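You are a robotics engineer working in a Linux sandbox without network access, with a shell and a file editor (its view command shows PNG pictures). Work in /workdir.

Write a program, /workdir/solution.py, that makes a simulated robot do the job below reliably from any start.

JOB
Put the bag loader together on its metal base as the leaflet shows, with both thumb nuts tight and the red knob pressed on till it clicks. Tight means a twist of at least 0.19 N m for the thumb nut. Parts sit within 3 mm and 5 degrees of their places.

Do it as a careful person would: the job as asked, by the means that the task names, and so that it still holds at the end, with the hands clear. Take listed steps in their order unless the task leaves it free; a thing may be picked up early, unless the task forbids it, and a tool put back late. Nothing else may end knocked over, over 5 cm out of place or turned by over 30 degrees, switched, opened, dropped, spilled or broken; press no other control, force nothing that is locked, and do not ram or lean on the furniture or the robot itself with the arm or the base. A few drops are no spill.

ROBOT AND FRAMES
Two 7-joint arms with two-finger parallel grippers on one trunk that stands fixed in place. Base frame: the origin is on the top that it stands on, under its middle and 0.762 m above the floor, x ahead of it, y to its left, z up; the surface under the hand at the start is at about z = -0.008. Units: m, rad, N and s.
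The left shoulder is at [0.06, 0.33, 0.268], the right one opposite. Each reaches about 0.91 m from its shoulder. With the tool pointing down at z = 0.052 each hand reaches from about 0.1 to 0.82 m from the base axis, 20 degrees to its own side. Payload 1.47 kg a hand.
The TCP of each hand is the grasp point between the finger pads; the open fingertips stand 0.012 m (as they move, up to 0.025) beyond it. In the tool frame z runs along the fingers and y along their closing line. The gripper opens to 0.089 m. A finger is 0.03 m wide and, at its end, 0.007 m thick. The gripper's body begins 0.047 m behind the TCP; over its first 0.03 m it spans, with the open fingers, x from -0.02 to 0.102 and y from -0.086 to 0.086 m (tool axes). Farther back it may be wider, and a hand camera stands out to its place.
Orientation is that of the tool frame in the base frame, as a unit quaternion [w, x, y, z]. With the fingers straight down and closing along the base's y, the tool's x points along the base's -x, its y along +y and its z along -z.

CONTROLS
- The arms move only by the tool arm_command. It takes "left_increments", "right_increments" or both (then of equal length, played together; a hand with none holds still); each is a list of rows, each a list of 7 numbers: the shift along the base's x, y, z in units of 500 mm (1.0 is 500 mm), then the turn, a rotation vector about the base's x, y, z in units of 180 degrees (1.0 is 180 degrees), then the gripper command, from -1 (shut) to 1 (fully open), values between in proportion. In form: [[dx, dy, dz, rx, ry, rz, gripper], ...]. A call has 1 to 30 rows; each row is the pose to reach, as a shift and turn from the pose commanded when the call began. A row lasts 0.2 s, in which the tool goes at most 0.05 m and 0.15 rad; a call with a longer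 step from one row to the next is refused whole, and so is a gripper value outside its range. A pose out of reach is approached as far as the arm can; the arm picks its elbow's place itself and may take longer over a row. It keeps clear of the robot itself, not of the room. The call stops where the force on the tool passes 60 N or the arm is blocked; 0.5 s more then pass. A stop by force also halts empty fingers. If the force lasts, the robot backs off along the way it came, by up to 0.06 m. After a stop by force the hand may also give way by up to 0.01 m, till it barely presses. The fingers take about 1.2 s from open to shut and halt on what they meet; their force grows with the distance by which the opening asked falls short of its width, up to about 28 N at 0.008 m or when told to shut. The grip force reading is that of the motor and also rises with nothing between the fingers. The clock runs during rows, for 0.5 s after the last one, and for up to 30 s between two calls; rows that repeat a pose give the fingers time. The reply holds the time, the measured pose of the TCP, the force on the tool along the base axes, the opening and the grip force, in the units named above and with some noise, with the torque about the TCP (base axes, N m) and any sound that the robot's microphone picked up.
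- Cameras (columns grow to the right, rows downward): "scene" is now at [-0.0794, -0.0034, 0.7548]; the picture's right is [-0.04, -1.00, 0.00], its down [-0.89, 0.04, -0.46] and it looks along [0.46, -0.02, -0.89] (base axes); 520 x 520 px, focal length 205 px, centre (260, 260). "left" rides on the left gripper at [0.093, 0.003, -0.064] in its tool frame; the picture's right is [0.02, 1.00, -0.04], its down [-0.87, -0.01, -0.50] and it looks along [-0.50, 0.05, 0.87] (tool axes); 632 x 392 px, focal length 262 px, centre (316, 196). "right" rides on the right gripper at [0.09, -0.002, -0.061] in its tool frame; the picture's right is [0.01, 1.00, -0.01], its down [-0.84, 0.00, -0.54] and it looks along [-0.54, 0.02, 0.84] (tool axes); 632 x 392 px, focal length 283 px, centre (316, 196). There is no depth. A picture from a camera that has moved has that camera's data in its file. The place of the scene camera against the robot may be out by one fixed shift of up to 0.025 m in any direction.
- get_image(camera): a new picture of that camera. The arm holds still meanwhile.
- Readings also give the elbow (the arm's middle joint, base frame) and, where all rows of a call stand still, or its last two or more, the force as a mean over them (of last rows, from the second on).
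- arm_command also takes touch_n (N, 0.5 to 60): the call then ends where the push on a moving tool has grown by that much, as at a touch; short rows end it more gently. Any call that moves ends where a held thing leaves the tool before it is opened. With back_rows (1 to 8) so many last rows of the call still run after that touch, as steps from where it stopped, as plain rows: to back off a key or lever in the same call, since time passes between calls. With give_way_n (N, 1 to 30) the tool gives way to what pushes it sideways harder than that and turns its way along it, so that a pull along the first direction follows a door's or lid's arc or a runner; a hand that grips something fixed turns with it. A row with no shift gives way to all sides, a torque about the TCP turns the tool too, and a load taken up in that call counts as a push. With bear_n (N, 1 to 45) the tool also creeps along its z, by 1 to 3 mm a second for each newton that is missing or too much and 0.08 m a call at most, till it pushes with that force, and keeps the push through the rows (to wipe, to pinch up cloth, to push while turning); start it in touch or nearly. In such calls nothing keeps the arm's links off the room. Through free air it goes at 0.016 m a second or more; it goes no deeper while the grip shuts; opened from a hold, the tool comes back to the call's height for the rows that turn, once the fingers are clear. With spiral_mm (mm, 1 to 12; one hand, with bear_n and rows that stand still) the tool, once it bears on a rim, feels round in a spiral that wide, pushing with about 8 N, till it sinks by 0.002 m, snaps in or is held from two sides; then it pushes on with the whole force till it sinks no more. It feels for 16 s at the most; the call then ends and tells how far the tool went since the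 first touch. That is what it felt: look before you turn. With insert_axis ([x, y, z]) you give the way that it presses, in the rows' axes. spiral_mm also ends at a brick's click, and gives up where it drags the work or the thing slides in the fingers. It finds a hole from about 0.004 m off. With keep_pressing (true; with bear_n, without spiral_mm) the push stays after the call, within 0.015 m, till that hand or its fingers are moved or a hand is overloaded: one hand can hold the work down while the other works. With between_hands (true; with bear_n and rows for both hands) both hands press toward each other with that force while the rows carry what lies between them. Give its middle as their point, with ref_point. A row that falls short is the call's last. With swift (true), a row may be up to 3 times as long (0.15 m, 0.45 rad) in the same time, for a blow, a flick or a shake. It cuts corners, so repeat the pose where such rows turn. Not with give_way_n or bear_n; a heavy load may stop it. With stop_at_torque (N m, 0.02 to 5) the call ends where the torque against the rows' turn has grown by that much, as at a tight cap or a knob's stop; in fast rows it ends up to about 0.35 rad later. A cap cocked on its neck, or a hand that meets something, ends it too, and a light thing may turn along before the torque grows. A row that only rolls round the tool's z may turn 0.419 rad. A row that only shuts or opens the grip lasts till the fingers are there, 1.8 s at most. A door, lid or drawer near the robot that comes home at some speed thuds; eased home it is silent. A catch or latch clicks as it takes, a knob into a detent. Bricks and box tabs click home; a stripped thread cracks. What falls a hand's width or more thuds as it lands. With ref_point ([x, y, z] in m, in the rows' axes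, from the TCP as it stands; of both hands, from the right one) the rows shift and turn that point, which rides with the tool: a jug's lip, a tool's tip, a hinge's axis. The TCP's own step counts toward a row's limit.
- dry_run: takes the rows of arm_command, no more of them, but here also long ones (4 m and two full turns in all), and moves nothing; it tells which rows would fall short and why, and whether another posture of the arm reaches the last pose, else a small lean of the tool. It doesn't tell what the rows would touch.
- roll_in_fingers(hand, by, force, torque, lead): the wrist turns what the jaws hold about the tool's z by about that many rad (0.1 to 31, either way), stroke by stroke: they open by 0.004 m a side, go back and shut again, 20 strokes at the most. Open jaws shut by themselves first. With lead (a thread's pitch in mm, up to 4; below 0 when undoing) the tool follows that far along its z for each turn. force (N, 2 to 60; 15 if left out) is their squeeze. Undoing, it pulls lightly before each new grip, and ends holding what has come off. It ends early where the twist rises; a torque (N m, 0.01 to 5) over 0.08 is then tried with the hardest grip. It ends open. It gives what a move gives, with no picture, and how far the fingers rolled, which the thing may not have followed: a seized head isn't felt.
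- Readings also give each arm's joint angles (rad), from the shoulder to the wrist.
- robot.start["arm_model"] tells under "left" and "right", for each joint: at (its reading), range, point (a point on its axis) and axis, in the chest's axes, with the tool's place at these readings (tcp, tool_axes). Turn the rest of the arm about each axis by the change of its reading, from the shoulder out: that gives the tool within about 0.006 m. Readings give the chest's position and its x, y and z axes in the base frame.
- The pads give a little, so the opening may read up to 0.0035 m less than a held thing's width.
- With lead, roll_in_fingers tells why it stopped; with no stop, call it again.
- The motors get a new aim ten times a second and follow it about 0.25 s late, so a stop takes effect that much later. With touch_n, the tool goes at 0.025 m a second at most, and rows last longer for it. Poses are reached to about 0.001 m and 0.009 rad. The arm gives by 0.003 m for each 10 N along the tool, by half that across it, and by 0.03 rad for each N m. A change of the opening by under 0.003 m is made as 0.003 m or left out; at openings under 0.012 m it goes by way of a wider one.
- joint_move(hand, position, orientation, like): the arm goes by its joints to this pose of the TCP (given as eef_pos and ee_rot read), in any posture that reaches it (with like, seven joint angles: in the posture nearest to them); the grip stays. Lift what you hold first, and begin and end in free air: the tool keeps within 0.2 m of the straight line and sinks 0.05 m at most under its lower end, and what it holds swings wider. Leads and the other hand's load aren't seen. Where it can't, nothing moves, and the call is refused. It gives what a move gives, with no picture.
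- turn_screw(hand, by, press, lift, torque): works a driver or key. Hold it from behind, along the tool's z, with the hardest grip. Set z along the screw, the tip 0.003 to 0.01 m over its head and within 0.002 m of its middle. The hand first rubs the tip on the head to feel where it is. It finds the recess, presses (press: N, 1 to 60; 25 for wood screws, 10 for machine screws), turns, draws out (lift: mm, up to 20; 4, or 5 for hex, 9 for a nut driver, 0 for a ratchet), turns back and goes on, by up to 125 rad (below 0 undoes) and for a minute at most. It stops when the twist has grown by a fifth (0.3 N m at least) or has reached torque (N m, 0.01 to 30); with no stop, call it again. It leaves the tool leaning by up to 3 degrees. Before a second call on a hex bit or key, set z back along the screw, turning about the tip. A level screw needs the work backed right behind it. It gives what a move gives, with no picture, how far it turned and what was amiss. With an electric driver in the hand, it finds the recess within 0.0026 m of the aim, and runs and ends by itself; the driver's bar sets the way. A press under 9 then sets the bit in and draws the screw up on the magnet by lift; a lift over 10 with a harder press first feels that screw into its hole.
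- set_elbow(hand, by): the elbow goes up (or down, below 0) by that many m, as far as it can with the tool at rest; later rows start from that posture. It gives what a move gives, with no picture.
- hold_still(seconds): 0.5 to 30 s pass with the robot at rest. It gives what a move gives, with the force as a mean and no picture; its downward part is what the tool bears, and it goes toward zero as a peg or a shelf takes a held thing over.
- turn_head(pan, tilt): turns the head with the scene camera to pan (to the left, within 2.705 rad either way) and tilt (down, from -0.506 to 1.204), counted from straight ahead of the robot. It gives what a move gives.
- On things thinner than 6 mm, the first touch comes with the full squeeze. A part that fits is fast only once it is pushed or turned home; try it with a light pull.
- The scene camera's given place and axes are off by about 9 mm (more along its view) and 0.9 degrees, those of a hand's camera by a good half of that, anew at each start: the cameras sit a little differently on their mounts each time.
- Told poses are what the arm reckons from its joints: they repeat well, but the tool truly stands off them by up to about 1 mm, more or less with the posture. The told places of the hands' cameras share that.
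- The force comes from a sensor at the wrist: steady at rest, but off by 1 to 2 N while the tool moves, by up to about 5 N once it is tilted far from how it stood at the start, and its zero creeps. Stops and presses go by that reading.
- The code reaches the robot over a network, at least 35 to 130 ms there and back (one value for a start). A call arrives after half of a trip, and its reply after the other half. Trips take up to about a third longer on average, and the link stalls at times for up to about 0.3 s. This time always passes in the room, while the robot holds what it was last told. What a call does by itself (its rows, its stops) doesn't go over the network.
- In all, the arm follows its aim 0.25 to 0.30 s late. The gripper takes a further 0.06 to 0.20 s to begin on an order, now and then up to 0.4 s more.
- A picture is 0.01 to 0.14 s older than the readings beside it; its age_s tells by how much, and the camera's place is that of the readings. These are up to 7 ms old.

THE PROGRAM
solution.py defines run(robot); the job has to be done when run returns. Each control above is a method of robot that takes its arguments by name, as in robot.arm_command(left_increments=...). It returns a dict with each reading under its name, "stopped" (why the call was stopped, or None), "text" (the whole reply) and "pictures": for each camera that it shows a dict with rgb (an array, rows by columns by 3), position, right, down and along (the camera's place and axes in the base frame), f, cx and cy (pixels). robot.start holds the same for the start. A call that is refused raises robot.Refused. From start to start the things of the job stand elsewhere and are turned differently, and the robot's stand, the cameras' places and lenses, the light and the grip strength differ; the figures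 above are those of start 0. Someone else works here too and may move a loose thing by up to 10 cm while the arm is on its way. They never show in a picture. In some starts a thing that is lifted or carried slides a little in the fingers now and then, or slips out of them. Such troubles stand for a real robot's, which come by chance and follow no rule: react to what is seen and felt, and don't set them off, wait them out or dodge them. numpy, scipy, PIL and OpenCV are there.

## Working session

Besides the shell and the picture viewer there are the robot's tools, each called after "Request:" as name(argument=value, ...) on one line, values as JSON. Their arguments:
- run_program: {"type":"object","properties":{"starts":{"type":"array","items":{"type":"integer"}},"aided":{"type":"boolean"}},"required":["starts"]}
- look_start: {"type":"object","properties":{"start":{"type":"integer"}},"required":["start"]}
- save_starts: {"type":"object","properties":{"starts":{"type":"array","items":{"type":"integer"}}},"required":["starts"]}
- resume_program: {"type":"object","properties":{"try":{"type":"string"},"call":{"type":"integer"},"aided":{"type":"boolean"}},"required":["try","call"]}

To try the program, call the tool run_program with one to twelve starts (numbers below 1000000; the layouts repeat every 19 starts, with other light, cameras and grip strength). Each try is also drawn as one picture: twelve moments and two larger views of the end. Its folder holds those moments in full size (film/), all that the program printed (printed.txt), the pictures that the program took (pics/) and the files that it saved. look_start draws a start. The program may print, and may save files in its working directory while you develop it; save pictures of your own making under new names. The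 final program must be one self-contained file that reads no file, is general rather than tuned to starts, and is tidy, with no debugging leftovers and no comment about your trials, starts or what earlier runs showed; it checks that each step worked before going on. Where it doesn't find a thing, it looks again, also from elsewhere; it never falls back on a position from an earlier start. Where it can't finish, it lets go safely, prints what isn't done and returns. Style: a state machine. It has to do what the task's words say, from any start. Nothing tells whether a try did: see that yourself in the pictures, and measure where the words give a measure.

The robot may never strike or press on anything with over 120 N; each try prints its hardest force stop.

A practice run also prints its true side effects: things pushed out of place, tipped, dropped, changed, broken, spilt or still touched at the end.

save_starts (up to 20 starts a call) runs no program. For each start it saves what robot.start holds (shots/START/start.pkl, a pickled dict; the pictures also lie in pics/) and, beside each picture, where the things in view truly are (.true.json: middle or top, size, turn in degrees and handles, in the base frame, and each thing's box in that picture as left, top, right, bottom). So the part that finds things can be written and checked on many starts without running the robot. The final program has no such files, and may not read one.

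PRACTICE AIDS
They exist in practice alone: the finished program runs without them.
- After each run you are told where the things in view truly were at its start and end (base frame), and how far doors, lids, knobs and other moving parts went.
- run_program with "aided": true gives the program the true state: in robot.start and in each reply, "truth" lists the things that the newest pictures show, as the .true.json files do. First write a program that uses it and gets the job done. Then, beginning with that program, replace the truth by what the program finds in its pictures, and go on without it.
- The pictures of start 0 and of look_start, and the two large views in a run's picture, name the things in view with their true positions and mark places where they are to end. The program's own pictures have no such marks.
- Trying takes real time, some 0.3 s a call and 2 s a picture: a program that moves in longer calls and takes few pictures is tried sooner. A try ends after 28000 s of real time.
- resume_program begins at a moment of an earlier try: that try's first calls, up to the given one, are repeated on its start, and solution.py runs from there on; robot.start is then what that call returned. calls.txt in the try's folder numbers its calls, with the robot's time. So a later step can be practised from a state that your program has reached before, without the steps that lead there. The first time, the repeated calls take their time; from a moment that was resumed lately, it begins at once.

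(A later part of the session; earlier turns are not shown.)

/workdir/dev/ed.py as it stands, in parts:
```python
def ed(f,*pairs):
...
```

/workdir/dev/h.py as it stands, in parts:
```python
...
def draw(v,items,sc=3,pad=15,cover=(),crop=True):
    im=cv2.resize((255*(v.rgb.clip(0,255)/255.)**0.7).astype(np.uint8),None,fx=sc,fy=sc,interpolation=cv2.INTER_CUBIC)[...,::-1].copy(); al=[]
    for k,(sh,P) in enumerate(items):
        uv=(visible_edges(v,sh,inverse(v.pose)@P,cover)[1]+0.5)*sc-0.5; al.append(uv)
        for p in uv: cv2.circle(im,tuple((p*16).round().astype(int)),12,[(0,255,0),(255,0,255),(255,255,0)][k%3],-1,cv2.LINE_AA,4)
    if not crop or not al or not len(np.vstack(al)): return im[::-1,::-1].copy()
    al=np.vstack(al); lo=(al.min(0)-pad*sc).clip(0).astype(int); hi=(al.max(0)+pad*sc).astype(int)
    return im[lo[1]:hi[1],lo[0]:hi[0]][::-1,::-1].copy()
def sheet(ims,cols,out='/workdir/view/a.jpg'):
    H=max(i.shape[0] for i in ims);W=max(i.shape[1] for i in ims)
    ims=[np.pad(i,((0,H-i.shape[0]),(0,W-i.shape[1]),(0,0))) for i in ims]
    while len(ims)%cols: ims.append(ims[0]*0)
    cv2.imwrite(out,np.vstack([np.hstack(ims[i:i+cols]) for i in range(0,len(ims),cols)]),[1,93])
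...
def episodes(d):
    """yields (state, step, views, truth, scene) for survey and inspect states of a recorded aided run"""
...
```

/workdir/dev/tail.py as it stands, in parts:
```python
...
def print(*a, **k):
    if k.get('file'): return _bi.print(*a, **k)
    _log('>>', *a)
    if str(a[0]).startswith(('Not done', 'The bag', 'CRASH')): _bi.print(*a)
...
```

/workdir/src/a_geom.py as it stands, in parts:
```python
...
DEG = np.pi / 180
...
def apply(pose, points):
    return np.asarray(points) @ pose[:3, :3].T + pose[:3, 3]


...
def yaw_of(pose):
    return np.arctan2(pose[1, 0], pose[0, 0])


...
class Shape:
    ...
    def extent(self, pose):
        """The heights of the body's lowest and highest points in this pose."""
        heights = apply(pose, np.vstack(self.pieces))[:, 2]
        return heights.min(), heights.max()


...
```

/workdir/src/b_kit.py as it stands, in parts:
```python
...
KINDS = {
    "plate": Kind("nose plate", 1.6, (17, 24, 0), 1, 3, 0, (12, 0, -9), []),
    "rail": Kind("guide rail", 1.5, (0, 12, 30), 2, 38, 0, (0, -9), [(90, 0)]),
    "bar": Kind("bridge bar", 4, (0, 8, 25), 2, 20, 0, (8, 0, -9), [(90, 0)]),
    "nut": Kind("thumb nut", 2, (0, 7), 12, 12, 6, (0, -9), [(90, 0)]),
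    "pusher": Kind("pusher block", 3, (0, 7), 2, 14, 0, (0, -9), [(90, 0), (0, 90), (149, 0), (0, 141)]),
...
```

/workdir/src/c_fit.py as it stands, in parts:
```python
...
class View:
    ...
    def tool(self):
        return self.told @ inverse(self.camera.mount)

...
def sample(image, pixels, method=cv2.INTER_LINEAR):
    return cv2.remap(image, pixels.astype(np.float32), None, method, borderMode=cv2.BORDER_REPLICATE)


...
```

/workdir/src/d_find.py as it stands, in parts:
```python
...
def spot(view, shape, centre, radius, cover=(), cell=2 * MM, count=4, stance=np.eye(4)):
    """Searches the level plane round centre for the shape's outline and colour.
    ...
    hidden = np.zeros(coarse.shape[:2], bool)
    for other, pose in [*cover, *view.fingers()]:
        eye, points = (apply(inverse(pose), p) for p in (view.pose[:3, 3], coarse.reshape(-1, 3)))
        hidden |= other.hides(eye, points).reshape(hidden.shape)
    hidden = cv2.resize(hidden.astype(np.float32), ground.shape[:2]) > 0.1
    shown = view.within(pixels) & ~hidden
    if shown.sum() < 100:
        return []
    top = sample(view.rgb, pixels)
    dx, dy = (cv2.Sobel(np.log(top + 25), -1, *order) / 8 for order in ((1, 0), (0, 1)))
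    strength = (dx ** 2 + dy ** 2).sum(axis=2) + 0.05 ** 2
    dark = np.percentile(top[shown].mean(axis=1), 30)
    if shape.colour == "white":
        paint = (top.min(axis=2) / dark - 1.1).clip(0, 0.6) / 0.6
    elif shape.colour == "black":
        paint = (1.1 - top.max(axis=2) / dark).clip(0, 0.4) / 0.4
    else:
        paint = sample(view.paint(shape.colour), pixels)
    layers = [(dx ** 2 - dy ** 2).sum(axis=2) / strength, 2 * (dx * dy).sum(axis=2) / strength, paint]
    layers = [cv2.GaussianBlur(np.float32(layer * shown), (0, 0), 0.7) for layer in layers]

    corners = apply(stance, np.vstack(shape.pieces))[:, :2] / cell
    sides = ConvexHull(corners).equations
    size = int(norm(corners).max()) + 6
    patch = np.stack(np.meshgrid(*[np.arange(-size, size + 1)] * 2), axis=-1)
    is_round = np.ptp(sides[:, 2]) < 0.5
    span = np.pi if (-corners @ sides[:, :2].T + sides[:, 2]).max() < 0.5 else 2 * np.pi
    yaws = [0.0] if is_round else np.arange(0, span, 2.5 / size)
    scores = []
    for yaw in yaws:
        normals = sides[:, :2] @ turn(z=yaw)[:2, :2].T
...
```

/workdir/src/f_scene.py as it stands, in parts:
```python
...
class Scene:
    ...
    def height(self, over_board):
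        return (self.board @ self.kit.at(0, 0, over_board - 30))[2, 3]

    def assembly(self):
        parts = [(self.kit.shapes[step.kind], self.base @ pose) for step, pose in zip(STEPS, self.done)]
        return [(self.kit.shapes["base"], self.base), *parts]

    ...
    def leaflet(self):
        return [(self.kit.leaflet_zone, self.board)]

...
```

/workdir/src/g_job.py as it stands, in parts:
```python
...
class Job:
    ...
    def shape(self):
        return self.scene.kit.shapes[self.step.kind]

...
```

```bash
cd /workdir && cat dev/tail.py dev/build.py dev/h.py dev/b1.py dev/sum.py dev/show.py dev/ed.py dev/lg.sh dev/xhead.py; ls runs
```

```text
# ======== development wrapper (not part of the final program)
import pickle as _pk, time as _tm, traceback as _tb, glob as _gl, re as _re, os as _os
np.set_printoptions(precision=2, suppress=True, linewidth=200)
_LOG = open('log.txt', 'w'); _N = [0]; _REC = []; _FITS = []
def _log(*a): print(*a, file=_LOG, flush=True)
import builtins as _bi
def print(*a, **k):
    if k.get('file'): return _bi.print(*a, **k)
    _log('>>', *a)
    if str(a[0]).startswith(('Not done', 'The bag', 'CRASH')): _bi.print(*a)
_STD = _re.compile(r'^(time|left_|right_|chest|head pan|(left|right) joints allow|taken)')
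def _loadrec(d):
    rec = _pk.load(open(d + '/rec.pkl', 'rb')); files = sorted(f for f in _gl.glob(d + '/pics/*.png') if '/000_' not in f)
    files.sort(key=lambda f: int(_os.path.basename(f).split('_')[0]))
    for name, kw, r in rec:
        if name == 'get_image' and isinstance(r, dict):
            r['pictures'][kw['camera']]['rgb'] = cv2.imread(files.pop(0))[..., ::-1]
    return rec
def _strip(r):
    r = dict(r); r['pictures'] = {c: {k: v for k, v in p.items() if k != 'rgb'} for c, p in (r.get('pictures') or {}).items()}; return r
class _Proxy:
    def __init__(s, robot, replay=None, upto=0):
        s._r = robot; s.Refused = robot.Refused; s._q = []
        if replay:
            rec = _loadrec(replay); s.start = rec[0][2]; s._q = rec[1:upto + 1]
        else: s.start = robot.start
        _REC.append(('start', {}, _strip(s.start)))
    def __getattr__(s, name):
        def f(**kw):
            _N[0] += 1
            try:
                if s._q:
                    n, _, r = s._q.pop(0); assert n == name, ('replay differs', _N[0], n, name)
                    if not isinstance(r, dict): raise s.Refused(r)
                else: r = getattr(s._r, name)(**kw)
            except s.Refused as e:
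                _REC.append((name, kw, str(e))); _log(_N[0], name, 'REFUSED', e); raise
            _REC.append((name, kw, _strip(r)))
            h = kw.get('hand') or ('left' if 'left_increments' in kw else 'right')
            extra = ' | '.join(l for l in r['text'].split('\n') if not _STD.match(l))
            opt = {k: (round(v, 2) if isinstance(v, float) else v) for k, v in kw.items() if not k.endswith('increments') and k not in ('hand', 'position', 'orientation', 'like')}
            if name == 'get_image': _log(_N[0], 'img', kw['camera'])
            elif name == 'dry_run': _log(_N[0], 'dry', h[0], 'ok' if 'every row' in extra else extra[:200])
            else:
                rows = kw.get(h + '_increments'); d = ''
                if rows: d = 'n%d d%s' % (len(rows), (np.array(rows[-1][:3]) * 500).round(1))
                _log(_N[0], 't%.0f' % r['time'], '' if name == 'arm_command' else name, h[0], d, opt or '', 'p', (np.array(r[h + '_eef_pos']) * 1000).round(1), 'F', r[h + '_wrist_force'], 'w%.1f' % (r[h + '_gripper_width'] * 1000), 'g%.0f' % r[h + '_grasp_force'], 'q7 %.1f' % r[h + '_joint angles'][6], extra)
            return r
        return f
def _six(D): return np.r_[D[:3, 3] * 1000, rotvec(D) / DEG]
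def _pp(P): return '%s yaw %.1f tilt %.1f' % ((P[:3, 3] * 1000).round(1), yaw_of(P) / DEG, tilt_of(P) / DEG)
_QUIET = [0]; _JOB = []
_v0 = View.__init__
def _v1(s, *a, **k): _v0(s, *a, **k); s.n = _N[0]
View.__init__ = _v1
def _kind(shape):
    return next((k for k, v in _JOB[0].scene.kit.shapes.items() if v is shape), '?') if _JOB else '?'
def _keep(v, kind, P, q): _FITS.append(dict(n=v.n, kind=kind, pose=P, q=q, cam=v.pose, tool=v.tool if v.camera else None, opening=v.opening, s=(_JOB[0].scene.kit.across, _JOB[0].scene.kit.height)))
_fp = fit_pose
def fit_pose(views, shape, pose, *a, **k):
    P, q = _fp(views, shape, pose, *a, **k)
    if not _QUIET[0]:
        _log('   fit', _kind(shape), 'q%.2f' % q, _pp(P), 'd', np.r_[(P[:3, 3] - pose[:3, 3]) * 1000, rotvec(P @ inverse(pose)) / DEG]); _keep(views[-1], _kind(shape), P, q)
    return P, q
_cal = calibrate
def calibrate(views, *a):
    P, kit, q = _cal(views, *a); _log('   CAL', views[0].camera.error * 1000, _pp(P), '%.4f %.4f q%.2f' % (kit.across, kit.height, q)); return P, kit, q
_OWNER = next(c for c in list(globals().values()) if isinstance(c, type) and 'sightings' in vars(c))
_sg = _OWNER.sightings
def _sg1(s, view, kind, *a, **k):
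    _QUIET[0] += 1
    try: out = _sg(s, view, kind, *a, **k)
    finally: _QUIET[0] -= 1
    if out: _log('   see', kind, '; '.join('q%.2f %s' % (x.support, _pp(x.pose)) for x in out))
    for x in out:
        for v in view: _keep(v, kind, x.pose, x.support)
    return out
_OWNER.sightings = _sg1
def _wrap(name):
    f = getattr(Job, name)
    def g(s, *a):
        _log('==', name, len(s.scene.done), 'cpu %.0f' % _tm.process_time()); return f(s, *a)
    g.__name__ = name; setattr(Job, name, g)
for _n in _STATES: _wrap(_n)
def _judge(robot, job):
    T = robot.get_image(camera='scene')['truth']; B = [t for t in T if t['name'] == 'loader base'] or [t for r in _REC if isinstance(r[2], dict) for t in r[2].get('truth', []) if t['name'] == 'loader base'][-1:]
    b = B[0]; kit = job.scene.kit; sz = b['size'][2] / 0.068; s = b['size'][0] / 0.12
    P = frame(pos=(*b['centre'][:2], b['foot_top_z'][0] + 0.03 * sz)) @ turn(z=b['yaw'] * DEG); out = []
    for st in STEPS:
        name = {'knob': 'pusher knob'}.get(st.kind, KINDS[st.kind].name); want = np.array(st.seat) * (s, s, sz)
        C = [(apply(inverse(P), (*t['centre'][:2], t['foot_top_z'][0] + 0.006 * sz if st.kind == 'pusher' else t['centre'][2])) * 1000 - want, t) for t in T if t['name'] == name]
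        if not C: out.append('?'); continue
        e, t = min(C, key=lambda c: norm(c[0])); dy = 0 if KINDS[st.kind].symmetry > 2 else abs((t['yaw'] - b['yaw'] + 45) % 90 - 45)
        out.append('%.0f' % norm(e) + ('!%s' % e.round(0) if norm(e) > 2.4 else '') + ('!a%.0f' % max(dy, t['tilt']) if max(dy, t['tilt']) > 2.5 else ''))
    _log('>> JUDGE', ' '.join(out))
def run(robot):
    job = Job(_Proxy(robot, *_REPLAY)); _JOB.append(job)
    if '_hook' in globals(): _hook(job)
    try:
        job.run()
        if 'truth' in robot.start: _judge(robot, job)
    except Exception:
        _log(_tb.format_exc()); print('CRASH', _tb.format_exc()[-300:])
    finally:
        _pk.dump(_REC, open('rec.pkl', 'wb')); _pk.dump(_FITS, open('fits.pkl', 'wb'))
import sys,glob,re
core=''.join(open(f).read() for f in sorted(glob.glob('/workdir/src/*.py')))
def dev(replay=(),extra=''):
    job=core[core.index('class Job'):]
    names=[n for n in re.findall(r'\n\n    def (\w+)\(self\):',job) if n!='run' and re.search(r'self\.'+n+r'\b(?!\()',job)]
    return core+'\n_STATES=%r\n_REPLAY=%r\n'%(names,tuple(replay))+extra+open('/workdir/dev/tail.py').read()
if __name__=='__main__':
    a=sys.argv[1:]; extra=''.join(open(x).read() for x in a if x.endswith('.py')); a=[x for x in a if not x.endswith('.py')]
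    out=core if a==['final'] else dev(('/workdir/'+a[0],int(a[1])) if a else (),extra)
    compile(out,'solution.py','exec'); open('/workdir/solution.py','w').write(out)
import glob,pickle,json,sys,time
for _f in sorted(glob.glob('/workdir/src/*.py')): exec(compile(open(_f).read(),_f,'exec'))
np.set_printoptions(precision=2,suppress=True,linewidth=170)
def draw(v,items,sc=3,pad=15,cover=(),crop=True):
    im=cv2.resize((255*(v.rgb.clip(0,255)/255.)**0.7).astype(np.uint8),None,fx=sc,fy=sc,interpolation=cv2.INTER_CUBIC)[...,::-1].copy(); al=[]
    for k,(sh,P) in enumerate(items):
        uv=(visible_edges(v,sh,inverse(v.pose)@P,cover)[1]+0.5)*sc-0.5; al.append(uv)
        for p in uv: cv2.circle(im,tuple((p*16).round().astype(int)),12,[(0,255,0),(255,0,255),(255,255,0)][k%3],-1,cv2.LINE_AA,4)
    if not crop or not al or not len(np.vstack(al)): return im[::-1,::-1].copy()
    al=np.vstack(al); lo=(al.min(0)-pad*sc).clip(0).astype(int); hi=(al.max(0)+pad*sc).astype(int)
    return im[lo[1]:hi[1],lo[0]:hi[0]][::-1,::-1].copy()
def sheet(ims,cols,out='/workdir/view/a.jpg'):
    H=max(i.shape[0] for i in ims);W=max(i.shape[1] for i in ims)
    ims=[np.pad(i,((0,H-i.shape[0]),(0,W-i.shape[1]),(0,0))) for i in ims]
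    while len(ims)%cols: ims.append(ims[0]*0)
    cv2.imwrite(out,np.vstack([np.hstack(ims[i:i+cols]) for i in range(0,len(ims),cols)]),[1,93])
def load4(st):
    S=pickle.load(open(f'/workdir/runs/004_start{st}/shots.pkl','rb')); s0=pickle.load(open(f'/workdir/shots/{st}/start.pkl','rb'))
    T=json.load(open(f'/workdir/shots/{st}/pics/000_scene.true.json'))['things']
    out=[]; C={}
    for h in('left','right'):
        q=s0[h+'_ee_rot']; tool=frame(Rotation.from_quat([*q[1:],q[0]]).as_matrix(),s0[h+'_eef_pos'])
        C[h]=Camera(); C[h].note_mount(inverse(tool)@View(s0['pictures'][h]).told)
    for s in S:
        h=s['cam']
        if h=='scene': continue
        v=View(s['pictures'][h],C[h]); v.h=h; v.tag=s['tag']; out.append(v)
    return out,T
import os
def loadrec(d):
    d=d if d.startswith('/') else '/workdir/runs/'+d
    rec=pickle.load(open(d+'/rec.pkl','rb')); files=sorted((f for f in glob.glob(d+'/pics/*.png') if '/000_' not in f),key=lambda f:int(os.path.basename(f).split('_')[0]))
    for name,kw,r in rec:
        if name=='get_image' and isinstance(r,dict): r['file']=files.pop(0) if files else None
    return rec,pickle.load(open(d+'/fits.pkl','rb'))
def getview(rec,n,fit=None):
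    name,kw,r=rec[n]; p=dict(r['pictures'][kw['camera']]); p['rgb']=cv2.imread(r['file'])[...,::-1]
    v=View(p)
    if fit is not None and fit['tool'] is not None:
        t=View(dict(rec[fit['n']][2]['pictures'][kw['camera']],rgb=np.zeros((4,4,3)))).told
        c=Camera(); c.mount=inverse(fit['tool'])@t; D=inverse(t)@fit['cam']; c.error=np.r_[D[:3,3],rotvec(D)]; v.camera=c
        v.opening=next(r[2][kw['camera']+'_gripper_width'] for r in rec[n::-1] if isinstance(r[2],dict) and 'time' in r[2] and r[0]!='dry_run')
    return v
import re
NAME={k:v.name for k,v in KINDS.items()}; NAME['knob']='pusher knob'
def episodes(d):
    """yields (state, step, views, truth, scene) for survey and inspect states of a recorded aided run"""
    rec,fits=loadrec(d); L=open('/workdir/runs/'+d+'/log.txt').read().split('\n'); cams={}
    for f in fits:
        if f['tool'] is not None: cams[rec[f['n']][1]['camera']]=f
    cal=[l for l in L if l.startswith('   CAL')]; tz=[l for l in L if l.startswith('>> TOUCH')]
    if len(tz)<2: return
    boards={}
    for h,c,t in zip(('left','right'),cal,tz):
        m=re.search(r'\] \[(.*?)\] yaw (\S+)',c); p=np.array(m[1].split(),float); p[2]=float(t.split()[4]); boards[h]=frame(pos=p*MM)@turn(z=float(m[2])*DEG)
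    kit=Kit(*fits[-1]['s']); st=None; ns=[]
    for l in L+['== x 0']:
        if l.startswith('=='):
            if ns and st[0] in('survey','inspect'):
                h=rec[ns[0]][1]['camera']; sc=Scene(); sc.kit=kit; sc.board=boards[h]; sc.done=[kit.seat(s) for s in STEPS[:st[1]]]
                yield st[0],st[1],ns,(lambda ns=ns,h=h:[getview(rec,n,cams[h]) for n in ns]),rec[ns[-1]][2].get('truth',[]),sc
            st=(l.split()[1],int(l.split()[2])); ns=[]
        elif re.match(r'\d+ img (l|r)',l): ns.append(int(l.split()[0]))
exec(open('/workdir/dev/h.py').read())
kind=sys.argv[1]; out=[]
for d in sorted(sum((glob.glob('/workdir/runs/'+p+'*') for p in sys.argv[2:]),[])):
    d=os.path.basename(d); row=[]; k=0
    for state,step,ns,get,T,sc in episodes(d):
        if kind not in [s.kind for s in STEPS[step:]]: continue
        t=[t for t in T if t['name']==NAME[kind]]
        if not t: continue
        v=get()[-1]; c=np.array(t[0]['centre']); sh=sc.kit.shapes[kind]
        if not v.within(v.pixels(apply(inverse(v.pose),c)),25): continue
        k+=1
        if k>10: break
        cen,rad=(apply(v.tool,(-0.08,0,0)),.33) if state=='survey' else (v.tool[:3,3],.14)
        if abs(cen-c)[:2].max()>rad-.03: continue
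        M=spot(v,sh,np.r_[cen[:2],sc.height(KINDS[kind].rests[0])-sh.extent(np.eye(4))[0]],rad,sc.assembly()+sc.leaflet()+getattr(sc,'robot',[]),count=5)
        hit=[i for i,m in enumerate(M) if norm(m[1][:2,3]-c[:2])<.012]
        row.append('%s%d:%s'%(state[0],ns[-1],'#%d %.2f'%(hit[0],M[hit[0]][0]) if hit else 'MISS')+'/%.2f'%max(m[0] for i,m in enumerate(M) if i not in hit))
    print(d,' '.join(row))
# sum.py prefix... : compact summary of runs
import sys,glob,re,os
AB=dict(find_base='F',calibrate_hand='C',survey='S',choose='',inspect='i',pick='p',carry='c',set_down='D',insert='n',release='',check='k',screw='W',press='P',recover='R',finish='END',shove='H',unscrew='U')
for pre in sys.argv[1:]:
    if pre.startswith('-'): continue
    for d in sorted(glob.glob('/workdir/runs/'+pre+'*')):
        if not os.path.exists(d+'/log.txt'): continue
        L=open(d+'/log.txt').read().split('\n'); seq=''; last=None; n=0; tr=[]; cpu=0
        for l in L:
            m=re.match(r'(\d+) ',l)
            if m: n=int(m[1])
            if l.startswith('=='):
                w=l.split(); cpu=w[4]
                if w[2]!=last: seq+=' '+w[2]; last=w[2]
                seq+=AB.get(w[1],w[1])
            if l.startswith(('>> Trouble','>> Not','>> CRASH','>> The hand')):
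                t=re.sub(r'stopped in row \d+ \((l|r)\w+ hand\): |; the commanded.*|Trouble: |>> |the ','',l); tr.append('%d:%s'%(n,t.replace('held thing left tool','DROP')[:60]))
            if l.startswith('>> JUDGE'): tr.append(l[3:])
        print(os.path.basename(d),'n%d cpu%s'%(n,cpu),seq,'|','; '.join(tr))
# show.py run n [n...]  : draws the fits made on these pictures
exec(open('/workdir/dev/h.py').read())
a=[x for x in sys.argv[1:] if '=' not in x]; o=dict(x.split('=') for x in sys.argv[1:] if '=' in x)
rec,fits=loadrec(a[0]); ims=[]
for n in map(int,a[1:]):
    F=[f for f in fits if f['n']==n]
    v=getview(rec,n,F[0] if F else None)
    kit=Kit(*F[0]['s']) if F else None
    im=draw(v,[(kit.shapes[f['kind']],f['pose']) for f in F if f['kind'] in kit.shapes and 'raw' not in o],sc=float(o.get('sc',2)),pad=int(o.get('pad',20)),crop='full' not in o)
    cv2.putText(im,str(n),(5,18),0,0.6,(0,255,255),2); ims.append(im)
sheet(ims,int(o.get('cols',2)))
def ed(f,*pairs):
    p='/workdir/'+f; s=open(p).read()
    for old,new in zip(pairs[::2],pairs[1::2]):
        if isinstance(old,tuple):
            a=s.index(old[0]); b=s.index(old[1],a+1) if old[1] else len(s); s=s[:a]+new+s[b:]
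        else:
            assert s.count(old)==1,(s.count(old),old); s=s.replace(old,new)
    open(p,'w').write(s)
#!/bin/bash
# lg.sh run 'from' 'to'
sed -n "/$2/,/$3/p" /workdir/runs/$1/log.txt | sed -e 's/; the commanded pose.*//' -e 's/the force on the tool changed by as much as was asked/TOUCH/' -e 's/ (\(left\|right\) hand)//' -e 's/  */ /g' -e 's/hand would fall short//' -e "s/'//g" | cut -c1-${4:-170}

import re
def show(h,r,tag=''):
    ex=' | '.join(l for l in r['text'].split('\n') if not re.match(r'^(time|left_|right_|chest|head pan|(left|right) joints allow|taken)',l))
    print(tag,(h.pose[:3,3]*1000).round(1),'tilt%.1f yaw%.1f w%.1f'%(180-tilt_of(h.pose)/DEG,yaw_of(h.pose)/DEG,h.opening/MM),h.force,r[h.name+'_torque'][2],ex[:250])
    return r
def hand(robot,name):
    robot.start['arm_model']={'right':{'point':[[0.06,-0.33,0]]},'left':{'point':[[0.06,0.33,0]]}}
    return Hand(robot,name,dict(robot.start))
002_start1
003_start0
004_start0
004_start12
004_start9
005_start17
006_start9
007_start9
008_start9
009_start9
010_start9
011_start9
012_start0
012_start1
012_start2
013_start0
013_start1
013_start2
013_start3
013_start4
013_start5
```

```bash
cd /workdir && python3 dev/sum.py 013 | cut -c1-500 && time python3 dev/b1.py plate 012 013
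```

```text
013_start0 n340 cpu127  0FCSCSRSSSiSiSiRiSRSiRSRSRSiSSSiSiSRRiSiREND | 71:no hand can get at nose plate; 130:no hand can get at nose plate; 154:right hand did not get through; 166:nose plate is hard to make out; 191:no hand can get at nose plate; 216:no hand can get at nose plate; 277:no hand can get at nose plate; 299:no hand can get at nose plate; 318:nose plate is hard to make out; 340:no hand can get at nose plate; 340:Not done: nose plate, guide rail, guide rail, bridge bar, th; JUDGE 129![
013_start1 n61 cpu14  0FCSCSipc | 61:CRASH 
013_start2 n116 cpu32  0FCSCSSRRSSipc | 70:no hand can get at nose plate; 92:no hand can get at nose plate; 116:CRASH 
013_start3 n64 cpu20  0FCSCSipc | 64:CRASH 
013_start4 n64 cpu20  0FCSCSipc | 64:CRASH 
013_start5 n65 cpu20  0FCSCSipc | 65:CRASH 
012_start0 s26:MISS/0.40 s50:MISS/0.38 i70:#0 0.56/0.22
012_start1 s47:#0 0.53/0.41 i53:#0 0.57/0.22 s90:#0 0.53/0.38 s100:#0 0.60/0.29 s106:MISS/0.46 s136:#0 0.76/0.38
012_start2 s25:MISS/0.41 s78:#0 0.61/0.32 i85:#0 0.49/0.26 s112:#0 0.71/0.29 s118:#0 0.70/0.41 s122:MISS/0.73 s127:#0 0.83/0.39 s154:MISS/0.70
013_start0 s26:MISS/0.40 s50:MISS/0.37 s82:#0 0.48/0.30 i89:MISS/0.40 s93:#0 0.52/0.30 i100:MISS/0.40 s103:#0 0.46/0.40 i109:MISS/0.42 s195:MISS/0.40
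013_start1 s47:#0 0.54/0.40 i53:#0 0.56/0.19
013_start2 s25:MISS/0.41 s101:#0 0.61/0.31 i108:#0 0.45/0.25
013_start3 s26:#0 0.52/0.41 s50:#0 0.50/0.45 i56:#0 0.49/0.26
013_start4 s26:#0 0.46/0.34 s50:#0 0.42/0.37 i56:#0 0.54/0.23
013_start5 s27:#0 0.53/0.38 s51:#0 0.51/0.43 i57:#0 0.63/0.23
real	0m54.078s
user	1m0.772s
sys	0m1.875s
```

```bash
cd /workdir && cat > dev/t12.py <<'E'
exec(open('/workdir/dev/h.py').read())
ims=[]
for d,want in (('013_start0',(26,89,100)),('013_start2',(25,))):
  for state,step,ns,get,T,sc in episodes(d):
    if ns[-1] not in want: continue
    t=[t for t in T if t['name']=='nose plate'][0]
    v=get()[-1]; c=np.array(t['centre']); sh=sc.kit.shapes['plate']
    cen,rad=(apply(v.tool,(-0.08,0,0)),.33) if state=='survey' else (v.tool[:3,3],.14)
    z=sc.height(KINDS['plate'].rests[0])-sh.extent(np.eye(4))[0]
    M=spot(v,sh,np.r_[cen[:2],z],rad,sc.assembly()+sc.leaflet(),count=4)
    print(d,ns[-1],c*1000,t['yaw'],z*1000,[(round(float(m[0]),2),(m[1][:2,3]*1000).round(),round(yaw_of(m[1])/DEG)) for m in M])
    ims.append(draw(v,[(sh,m[1]) for m in M],sc=1,crop=False))
sheet(ims,2)
E
python3 dev/t12.py
```

```text
013_start0 26 [406. -47.  14.] -111.0 13.50777312444914 [(0.4, array([208.,  93.]), 94), (0.35, array([422., -43.]), -95), (0.3, array([380., 183.]), 0), (0.29, array([ 12., -21.]), 18)]
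013_start0 89 [406. -47.  14.] -111.0 13.307773124449133 [(0.4, array([397., -68.]), -110), (0.23, array([421., -98.]), 88), (0.19, array([ 367., -150.]), 70), (0.17, array([357., -66.]), 122)]
013_start0 100 [406. -47.  14.] -111.0 13.307773124449133 [(0.4, array([398., -68.]), -110), (0.23, array([ 420., -104.]), 91), (0.19, array([ 368., -148.]), 70), (0.18, array([356., -68.]), 125)]
013_start2 25 [461.  78.  23.] -116.0 22.726830156127566 [(0.41, array([474.,  65.]), -124), (0.39, array([560., 303.]), -34), (0.33, array([298., 231.]), -135), (0.32, array([148., 343.]), -90)]
```

View /workdir/view/a.jpg

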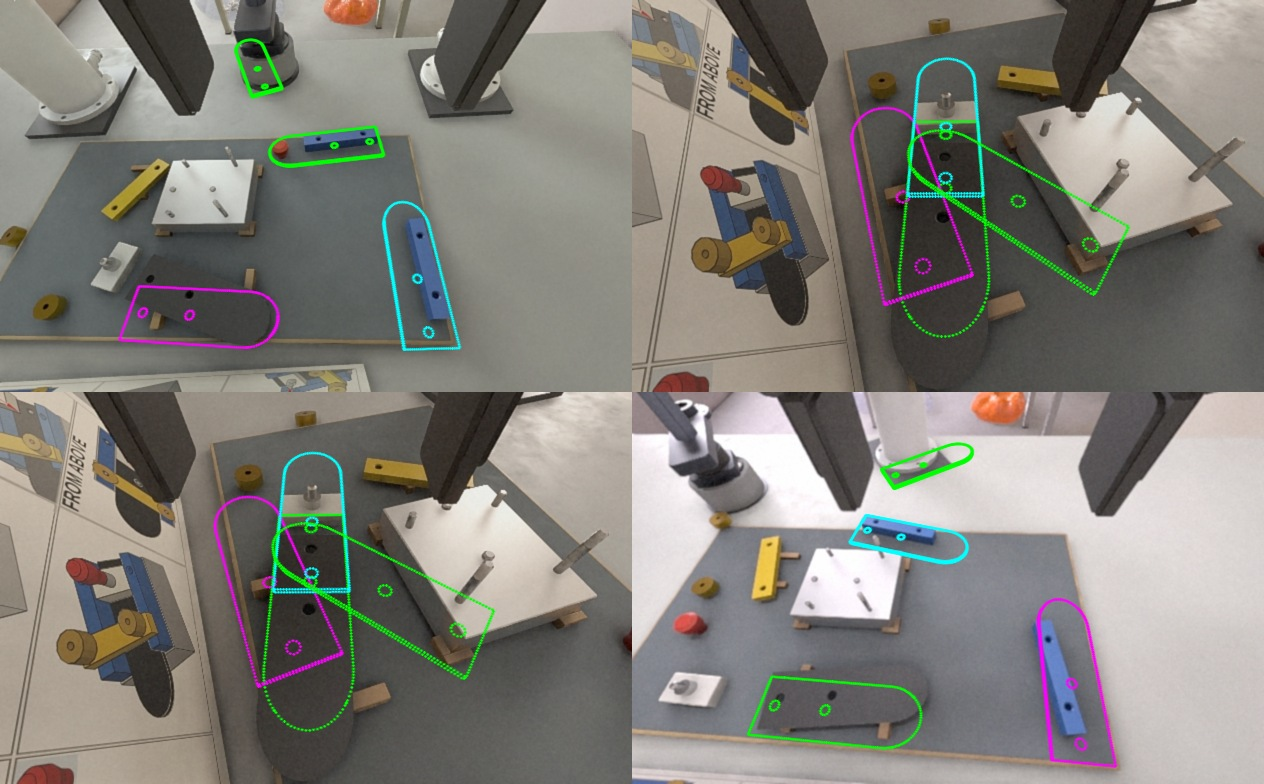

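```bash
cd /workdir && cat > /tmp/e.py <<'E'
exec(open('/workdir/dev/ed.py').read())
ed('src/d_find.py',
('    top = sample(view.rgb, pixels)','    layers = [(dx ** 2'),
'''    top = sample(view.rgb, pixels)
    level = np.log(top + 25)
    warmth = cv2.GaussianBlur(2 * level[..., 0] - level[..., 1] - level[..., 2], (0, 0), 1)
    dx, dy = (cv2.Sobel(np.dstack([level, 1.5 * warmth]), -1, *order) / 8 for order in ((1, 0), (0, 1)))
    strength = (dx ** 2 + dy ** 2).sum(axis=2)
    strength += 0.02 ** 2 + 3 * np.percentile(strength[shown], 40)
    dark = np.percentile(top[shown].mean(axis=1), 30)
    if shape.colour == "white":
        paint = (top.min(axis=2) / dark - 1.1).clip(0, 0.6) / 0.6
    elif shape.colour == "black":
        board = np.percentile(warmth[shown & (top.mean(axis=2) < 1.3 * dark)], 30)
        paint = (1.6 - top.max(axis=2) / dark).clip(0, 0.7) / 0.7 * (0.3 + (warmth - board) / 0.12).clip(0, 1)
    else:
        paint = sample(view.paint(shape.colour), pixels)
''')
E
python3 /tmp/e.py && time python3 dev/b1.py plate 012 013
```

```text
012_start0 s26:#0 0.52/0.37 s50:#0 0.56/0.40 i70:#0 0.67/0.27
012_start1 s47:#0 0.59/0.32 i53:#0 0.49/0.20 s90:#0 0.40/0.28 s100:#0 0.57/0.31 s106:MISS/0.45 s136:#0 0.72/0.36
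012_start2 s25:#0 0.55/0.42 s78:#0 0.65/0.38 i85:#0 0.63/0.30 s112:#0 0.68/0.37 s118:#0 0.72/0.39 s122:MISS/0.76 s127:#0 0.82/0.37 s154:MISS/0.69
013_start0 s26:#0 0.52/0.38 s50:#0 0.55/0.38 s82:#0 0.54/0.30 i89:#0 0.50/0.28 s93:#0 0.53/0.28 i100:#0 0.52/0.29 s103:#0 0.61/0.41 i109:#0 0.52/0.28 s195:#0 0.55/0.38
013_start1 s47:#0 0.59/0.32 i53:#0 0.42/0.21
013_start2 s25:#0 0.55/0.41 s101:#0 0.63/0.37 i108:#0 0.62/0.30
013_start3 s26:#0 0.68/0.40 s50:#0 0.60/0.42 i56:#0 0.63/0.24
013_start4 s26:#0 0.58/0.29 s50:#0 0.60/0.28 i56:#0 0.59/0.29
013_start5 s27:#0 0.67/0.40 s51:#0 0.61/0.42 i57:#0 0.63/0.22
real	1m1.524s
user	1m8.434s
sys	0m2.246s
```

```bash
cd /workdir && sed -i 's/^NUT_TORQUES = .*/NUT_TORQUES = (0.28,) * 10 + (0.24, 0.21)/' src/g_job.py && python3 dev/build.py && echo ok
```

```text
ok
```

Request:
run_program(starts=[3], aided=true)

```text
start 3: the program ran to its end; ended at 920 s after 354 calls; force stops 0; side effects: none; picture: runs/014_start3/film.png
truly, at the start (base frame, m): nose plate middle [0.398, 0.074, 0.019], turned -107.0 degrees; guide rail middle [0.171, 0.064, 0.013], turned 109.0 degrees; guide rail middle [0.222, 0.186, 0.013], turned 67.0 degrees; bridge bar middle [0.229, -0.075, 0.017], turned -92.0 degrees; pusher block middle [0.371, -0.071, 0.021], turned -141.0 degrees; thumb nut middle [0.145, -0.102, 0.012], turned -80.0 degrees; thumb nut middle [0.306, -0.222, 0.003], turned -115.0 degrees; pusher knob middle [0.34, -0.133, 0.018], turned -82.0 degrees; bag loader leaflet middle [0.568, 0.119, 0.126], turned -92.0 degrees; bag loader kitting board middle [0.297, 0.079, 0.006], turned -93.0 degrees; loader base middle [0.266, 0.06, 0.04], turned -93.0 degrees
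truly, at the end (base frame, m): nose plate middle [0.266, 0.086, 0.037], turned -93.0 degrees; guide rail middle [0.304, 0.059, 0.045], turned 87.0 degrees; guide rail middle [0.227, 0.063, 0.045], turned 87.0 degrees; bridge bar middle [0.267, 0.095, 0.058], turned -93.0 degrees; pusher block middle [0.264, 0.034, 0.057], turned 87.0 degrees; thumb nut middle [0.306, 0.094, 0.071], turned 179.0 degrees; thumb nut middle [0.228, 0.097, 0.071], turned 115.0 degrees; pusher knob middle [0.264, 0.034, 0.076], turned -53.0 degrees
The bag loader is put together.
```

```bash
cd /workdir && python3 dev/sum.py 014; dev/lg.sh 014_start3 '== screw 4' '== choose' 260; dev/lg.sh 014_start3 '== release 7' 'JUDGE' 170; cat runs/014_start3/printed.txt | head -20; ls runs/014_start3
```

```text
014_start3 n353 cpu53  0FCSCSipcnk 1ipcnk 2ipcnk 3ipcnk 4ipcnkWk 5ipcnkWk 6ipRiipcnk 7ipcnkPk 8END | 273:pusher block has moved; JUDGE 1 1 2 0 1 1 2 2
== screw 4 cpu 32
198 t312 r n2 d[0. 0. 0.] p [307.5 93.4 163. ] F [-0.4, -0.3, -0.1] w38.8 g0 q7 -0.1 
199 t313 r n4 d[ -0.2 0.2 -27.7] p [306.8 93.8 135. ] F [-0.5, -0.2, 0.2] w38.8 g0 q7 -0.2 
200 t316 r n14 d[ 0. 0. -37.] {touch_n: 8} p [306.7 94. 98.5] F [-0.3, -0.3, -0.1] w38.8 g0 q7 -0.2 
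201 t346 roll_in_fingers r {by: 8.0, lead: 1.0, torque: 0.28} p [306.4 94.2 97.3] F [-0.3, -0.2, 0.0] w41.6 g0 q7 1.2 fingers rolled: 7.994 | strokes: 4
202 t350 r n14 d[ 0.2 -0.8 -2.3] p [306.3 94. 94.7] F [-0.3, -0.4, -0.1] w38.4 g0 q7 -0.4 
203 t383 roll_in_fingers r {by: 8.0, lead: 1.0, torque: 0.28} p [307. 93.3 93.3] F [-0.3, -0.1, -0.1] w41.6 g0 q7 1.2 fingers rolled: 7.994 | strokes: 4
204 t386 r n14 d[-0.4 0.1 1.7] p [306.6 93.4 95.1] F [-0.5, 0.0, -0.2] w38.8 g0 q7 -0.3 
205 t416 roll_in_fingers r {by: 8.0, lead: 1.0, torque: 0.28} p [306.9 93.8 93.7] F [-0.2, 0.2, -0.2] w42.0 g0 q7 1.1 fingers rolled: 7.994 | strokes: 4
206 t420 r n14 d[-0.3 -0.4 1.3] p [306.8 93.3 95.2] F [-0.2, 0.1, -0.2] w39.2 g0 q7 -0.4 
207 t453 roll_in_fingers r {by: 8.0, lead: 1.0, torque: 0.28} p [306.6 93.4 93.9] F [-0.2, 0.2, -0.3] w41.6 g0 q7 1.2 fingers rolled: 7.994 | strokes: 4
208 t456 r n14 d[ 0. -0. 1.1] p [306.4 93.5 95.2] F [-0.1, 0.2, -0.2] w38.8 g0 q7 -0.3 
209 t494 roll_in_fingers r {by: 8.0, lead: 1.0, torque: 0.28} p [306.2 93.4 93.5] F [-0.2, 0.1, -0.4] w41.6 g0 q7 -0.2 fingers rolled: 7.243 | strokes: 5 | stopped: the twist at the wrist rose to the torque asked for
210 t496 r n5 d[-0.2 0. 40. ] p [306. 93.7 133.5] F [-0.1, 0.2, -0.4] w38.4 g0 q7 -0.1 
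== check 4 cpu 32
211 dry r ok
212 t499 r n11 d[ 0.6 -0. 22.8] p [305.9 93.6 156.8] F [-0.1, 0.2, -0.3] w88.8 g0 q7 -1.0 
213 img right
214 t502 r n11 d[0. 0. 0.] p [306.4 93.8 156.5] F [-0.3, -0.1, -0.4] w88.8 g0 q7 -0.1 
215 img right
 fit nut q0.71 [306.3 93.7 71.1] yaw -2.1 tilt 0.1 d [-0.34 0.3 -0.26 -0.07 -0.05 0.51]
 fit nut q0.70 [306.3 93.6 71. ] yaw -0.9 tilt 0.6 d [ 0. -0.08 -0.11 -0.37 -0.38 1.15]
 fit base q0.67 [265.4 60.2 35. ] yaw -92.5 tilt 0.0 d [-0.5 0.13 -0. -0. 0. 0.1 ]
>> check [ 0.2 0.1 -0.3] [-0.1 -0.1 0.4] 0.71
== choose 5 cpu 32
== release 7 cpu 52
334 t888 r n2 d[0. 0. 0.] p [264.5 33.4 99.2] F [-0.3, -0.2, -0.7] w34.4 g0 q7 -0.3 
335 t890 r n5 d[ 0. 0. 38.] p [264. 33.3 137.6] F [-0.3, -0.3, -0.8] w34.4 g0 q7 -0.3 
== check 7 cpu 52
336 dry r ok
337 t894 r n11 d[-0.4 -0.3 25.5] p [263.7 32.6 162.4] F [-0.1, -0.2, -1.0] w88.8 g0 q7 -1.2 
338 img right
339 t897 r n11 d[0. 0. 0.] p [263.9 33.1 162.2] F [-0.3, -0.2, -1.0] w88.8 g0 q7 -0.3 
340 img right
 fit knob q0.69 [264.4 33.7 77.7] yaw 28.7 tilt 0.1 d [ 0.56 1.01 -0.01 0.09 -0.06 1.48]
 fit knob q0.70 [264.2 33.8 77.6] yaw 32.5 tilt 1.1 d [-0.19 0.1 -0.11 0.69 0.8 3.8 ]
 fit base q0.75 [265.1 59.9 35. ] yaw -92.6 tilt 0.0 d [ 0.19 -0.2 -0. 0. -0. 0.1 ]
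>> check [ 0.8 0.9 -0. ] [ 0.1 -0.1 1.4] 0.69
== press 7 cpu 52
341 t899 r n2 d[0. 0. 0.] p [263.9 33. 162.1] F [-0.3, -0.3, -1.1] w0.0 g20 q7 -0.3 
342 t900 r n4 d[ 0.2 -0.2 -22.6] p [264. 32.9 140.1] F [-0.3, -0.1, -0.9] w0.0 g20 q7 -0.3 
343 t904 r n17 d[ 0. 0. -30.] {touch_n: 3} p [264.3 33.1 115. ] F [-0.3, -0.2, 0.2] w0.0 g22 q7 -0.3 stopped in row 15: TOUCH
344 t905 r n2 d[-0.2 -0.7 -2. ] p [264.2 32.8 114.9] F [-0.3, 0.2, 3.5] w0.0 g22 q7 -0.3 
345 t906 r n2 d[-0.1 -0.3 -2. ] p [264.2 32.9 113.9] F [-1.4, -0.8, 7.0] w0.0 g22 q7 -0.3 heard: snap
346 t907 r n4 d[0.3 1. 9. ] p [263.9 32.9 119.9] F [-0.3, -0.3, -1.2] w0.0 g20 q7 -0.3 
347 t909 r n4 d[ 0. 0. 20.] p [264.1 33. 140.4] F [-0.3, -0.2, -0.9] w0.0 g20 q7 -0.3 
== check 7 cpu 52
348 dry r ok
349 t913 r n11 d[ 0. 0. 21.7] p [264.3 32.8 161.5] F [-0.2, -0.2, -1.2] w88.8 g0 q7 -1.2 
350 img right
351 t916 r n11 d[0. 0. 0.] p [263.7 32.4 161.8] F [-0.5, -0.2, -1.0] w88.8 g0 q7 -0.3 
352 img right
 fit knob q0.72 [264.3 33.7 76.5] yaw 29.8 tilt 0.1 d [ 0.17 1.29 -0.18 -0.06 0.06 2.42]
 fit knob q0.71 [264.2 33.7 76.5] yaw 20.7 tilt 0.4 d [-0.06 0.01 0.02 -0.11 0.29 -9.11]
 fit base q0.77 [265.1 60.1 35. ] yaw -92.6 tilt 0.0 d [0.02 0.2 0. 0. 0. 0.02]
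>> check [ 0.6 0.9 -0.2] [-0. 0.1 2.4] 0.72
== finish 8 cpu 53
353 t920 r n17 d[ 15.9 -502.4 98.3] p [ 279.6 -469.7 259.8] F [-0.3, 0.1, -1.0] w88.8 g0 q7 -1.1 
>> The bag loader is put together.
>> JUDGE 1 1 2 0 1 1 2 2
The bag loader is put together.
calls.txt
film
film.png
fits.pkl
log.txt
pics
printed.txt
rec.pkl
solution.py
```

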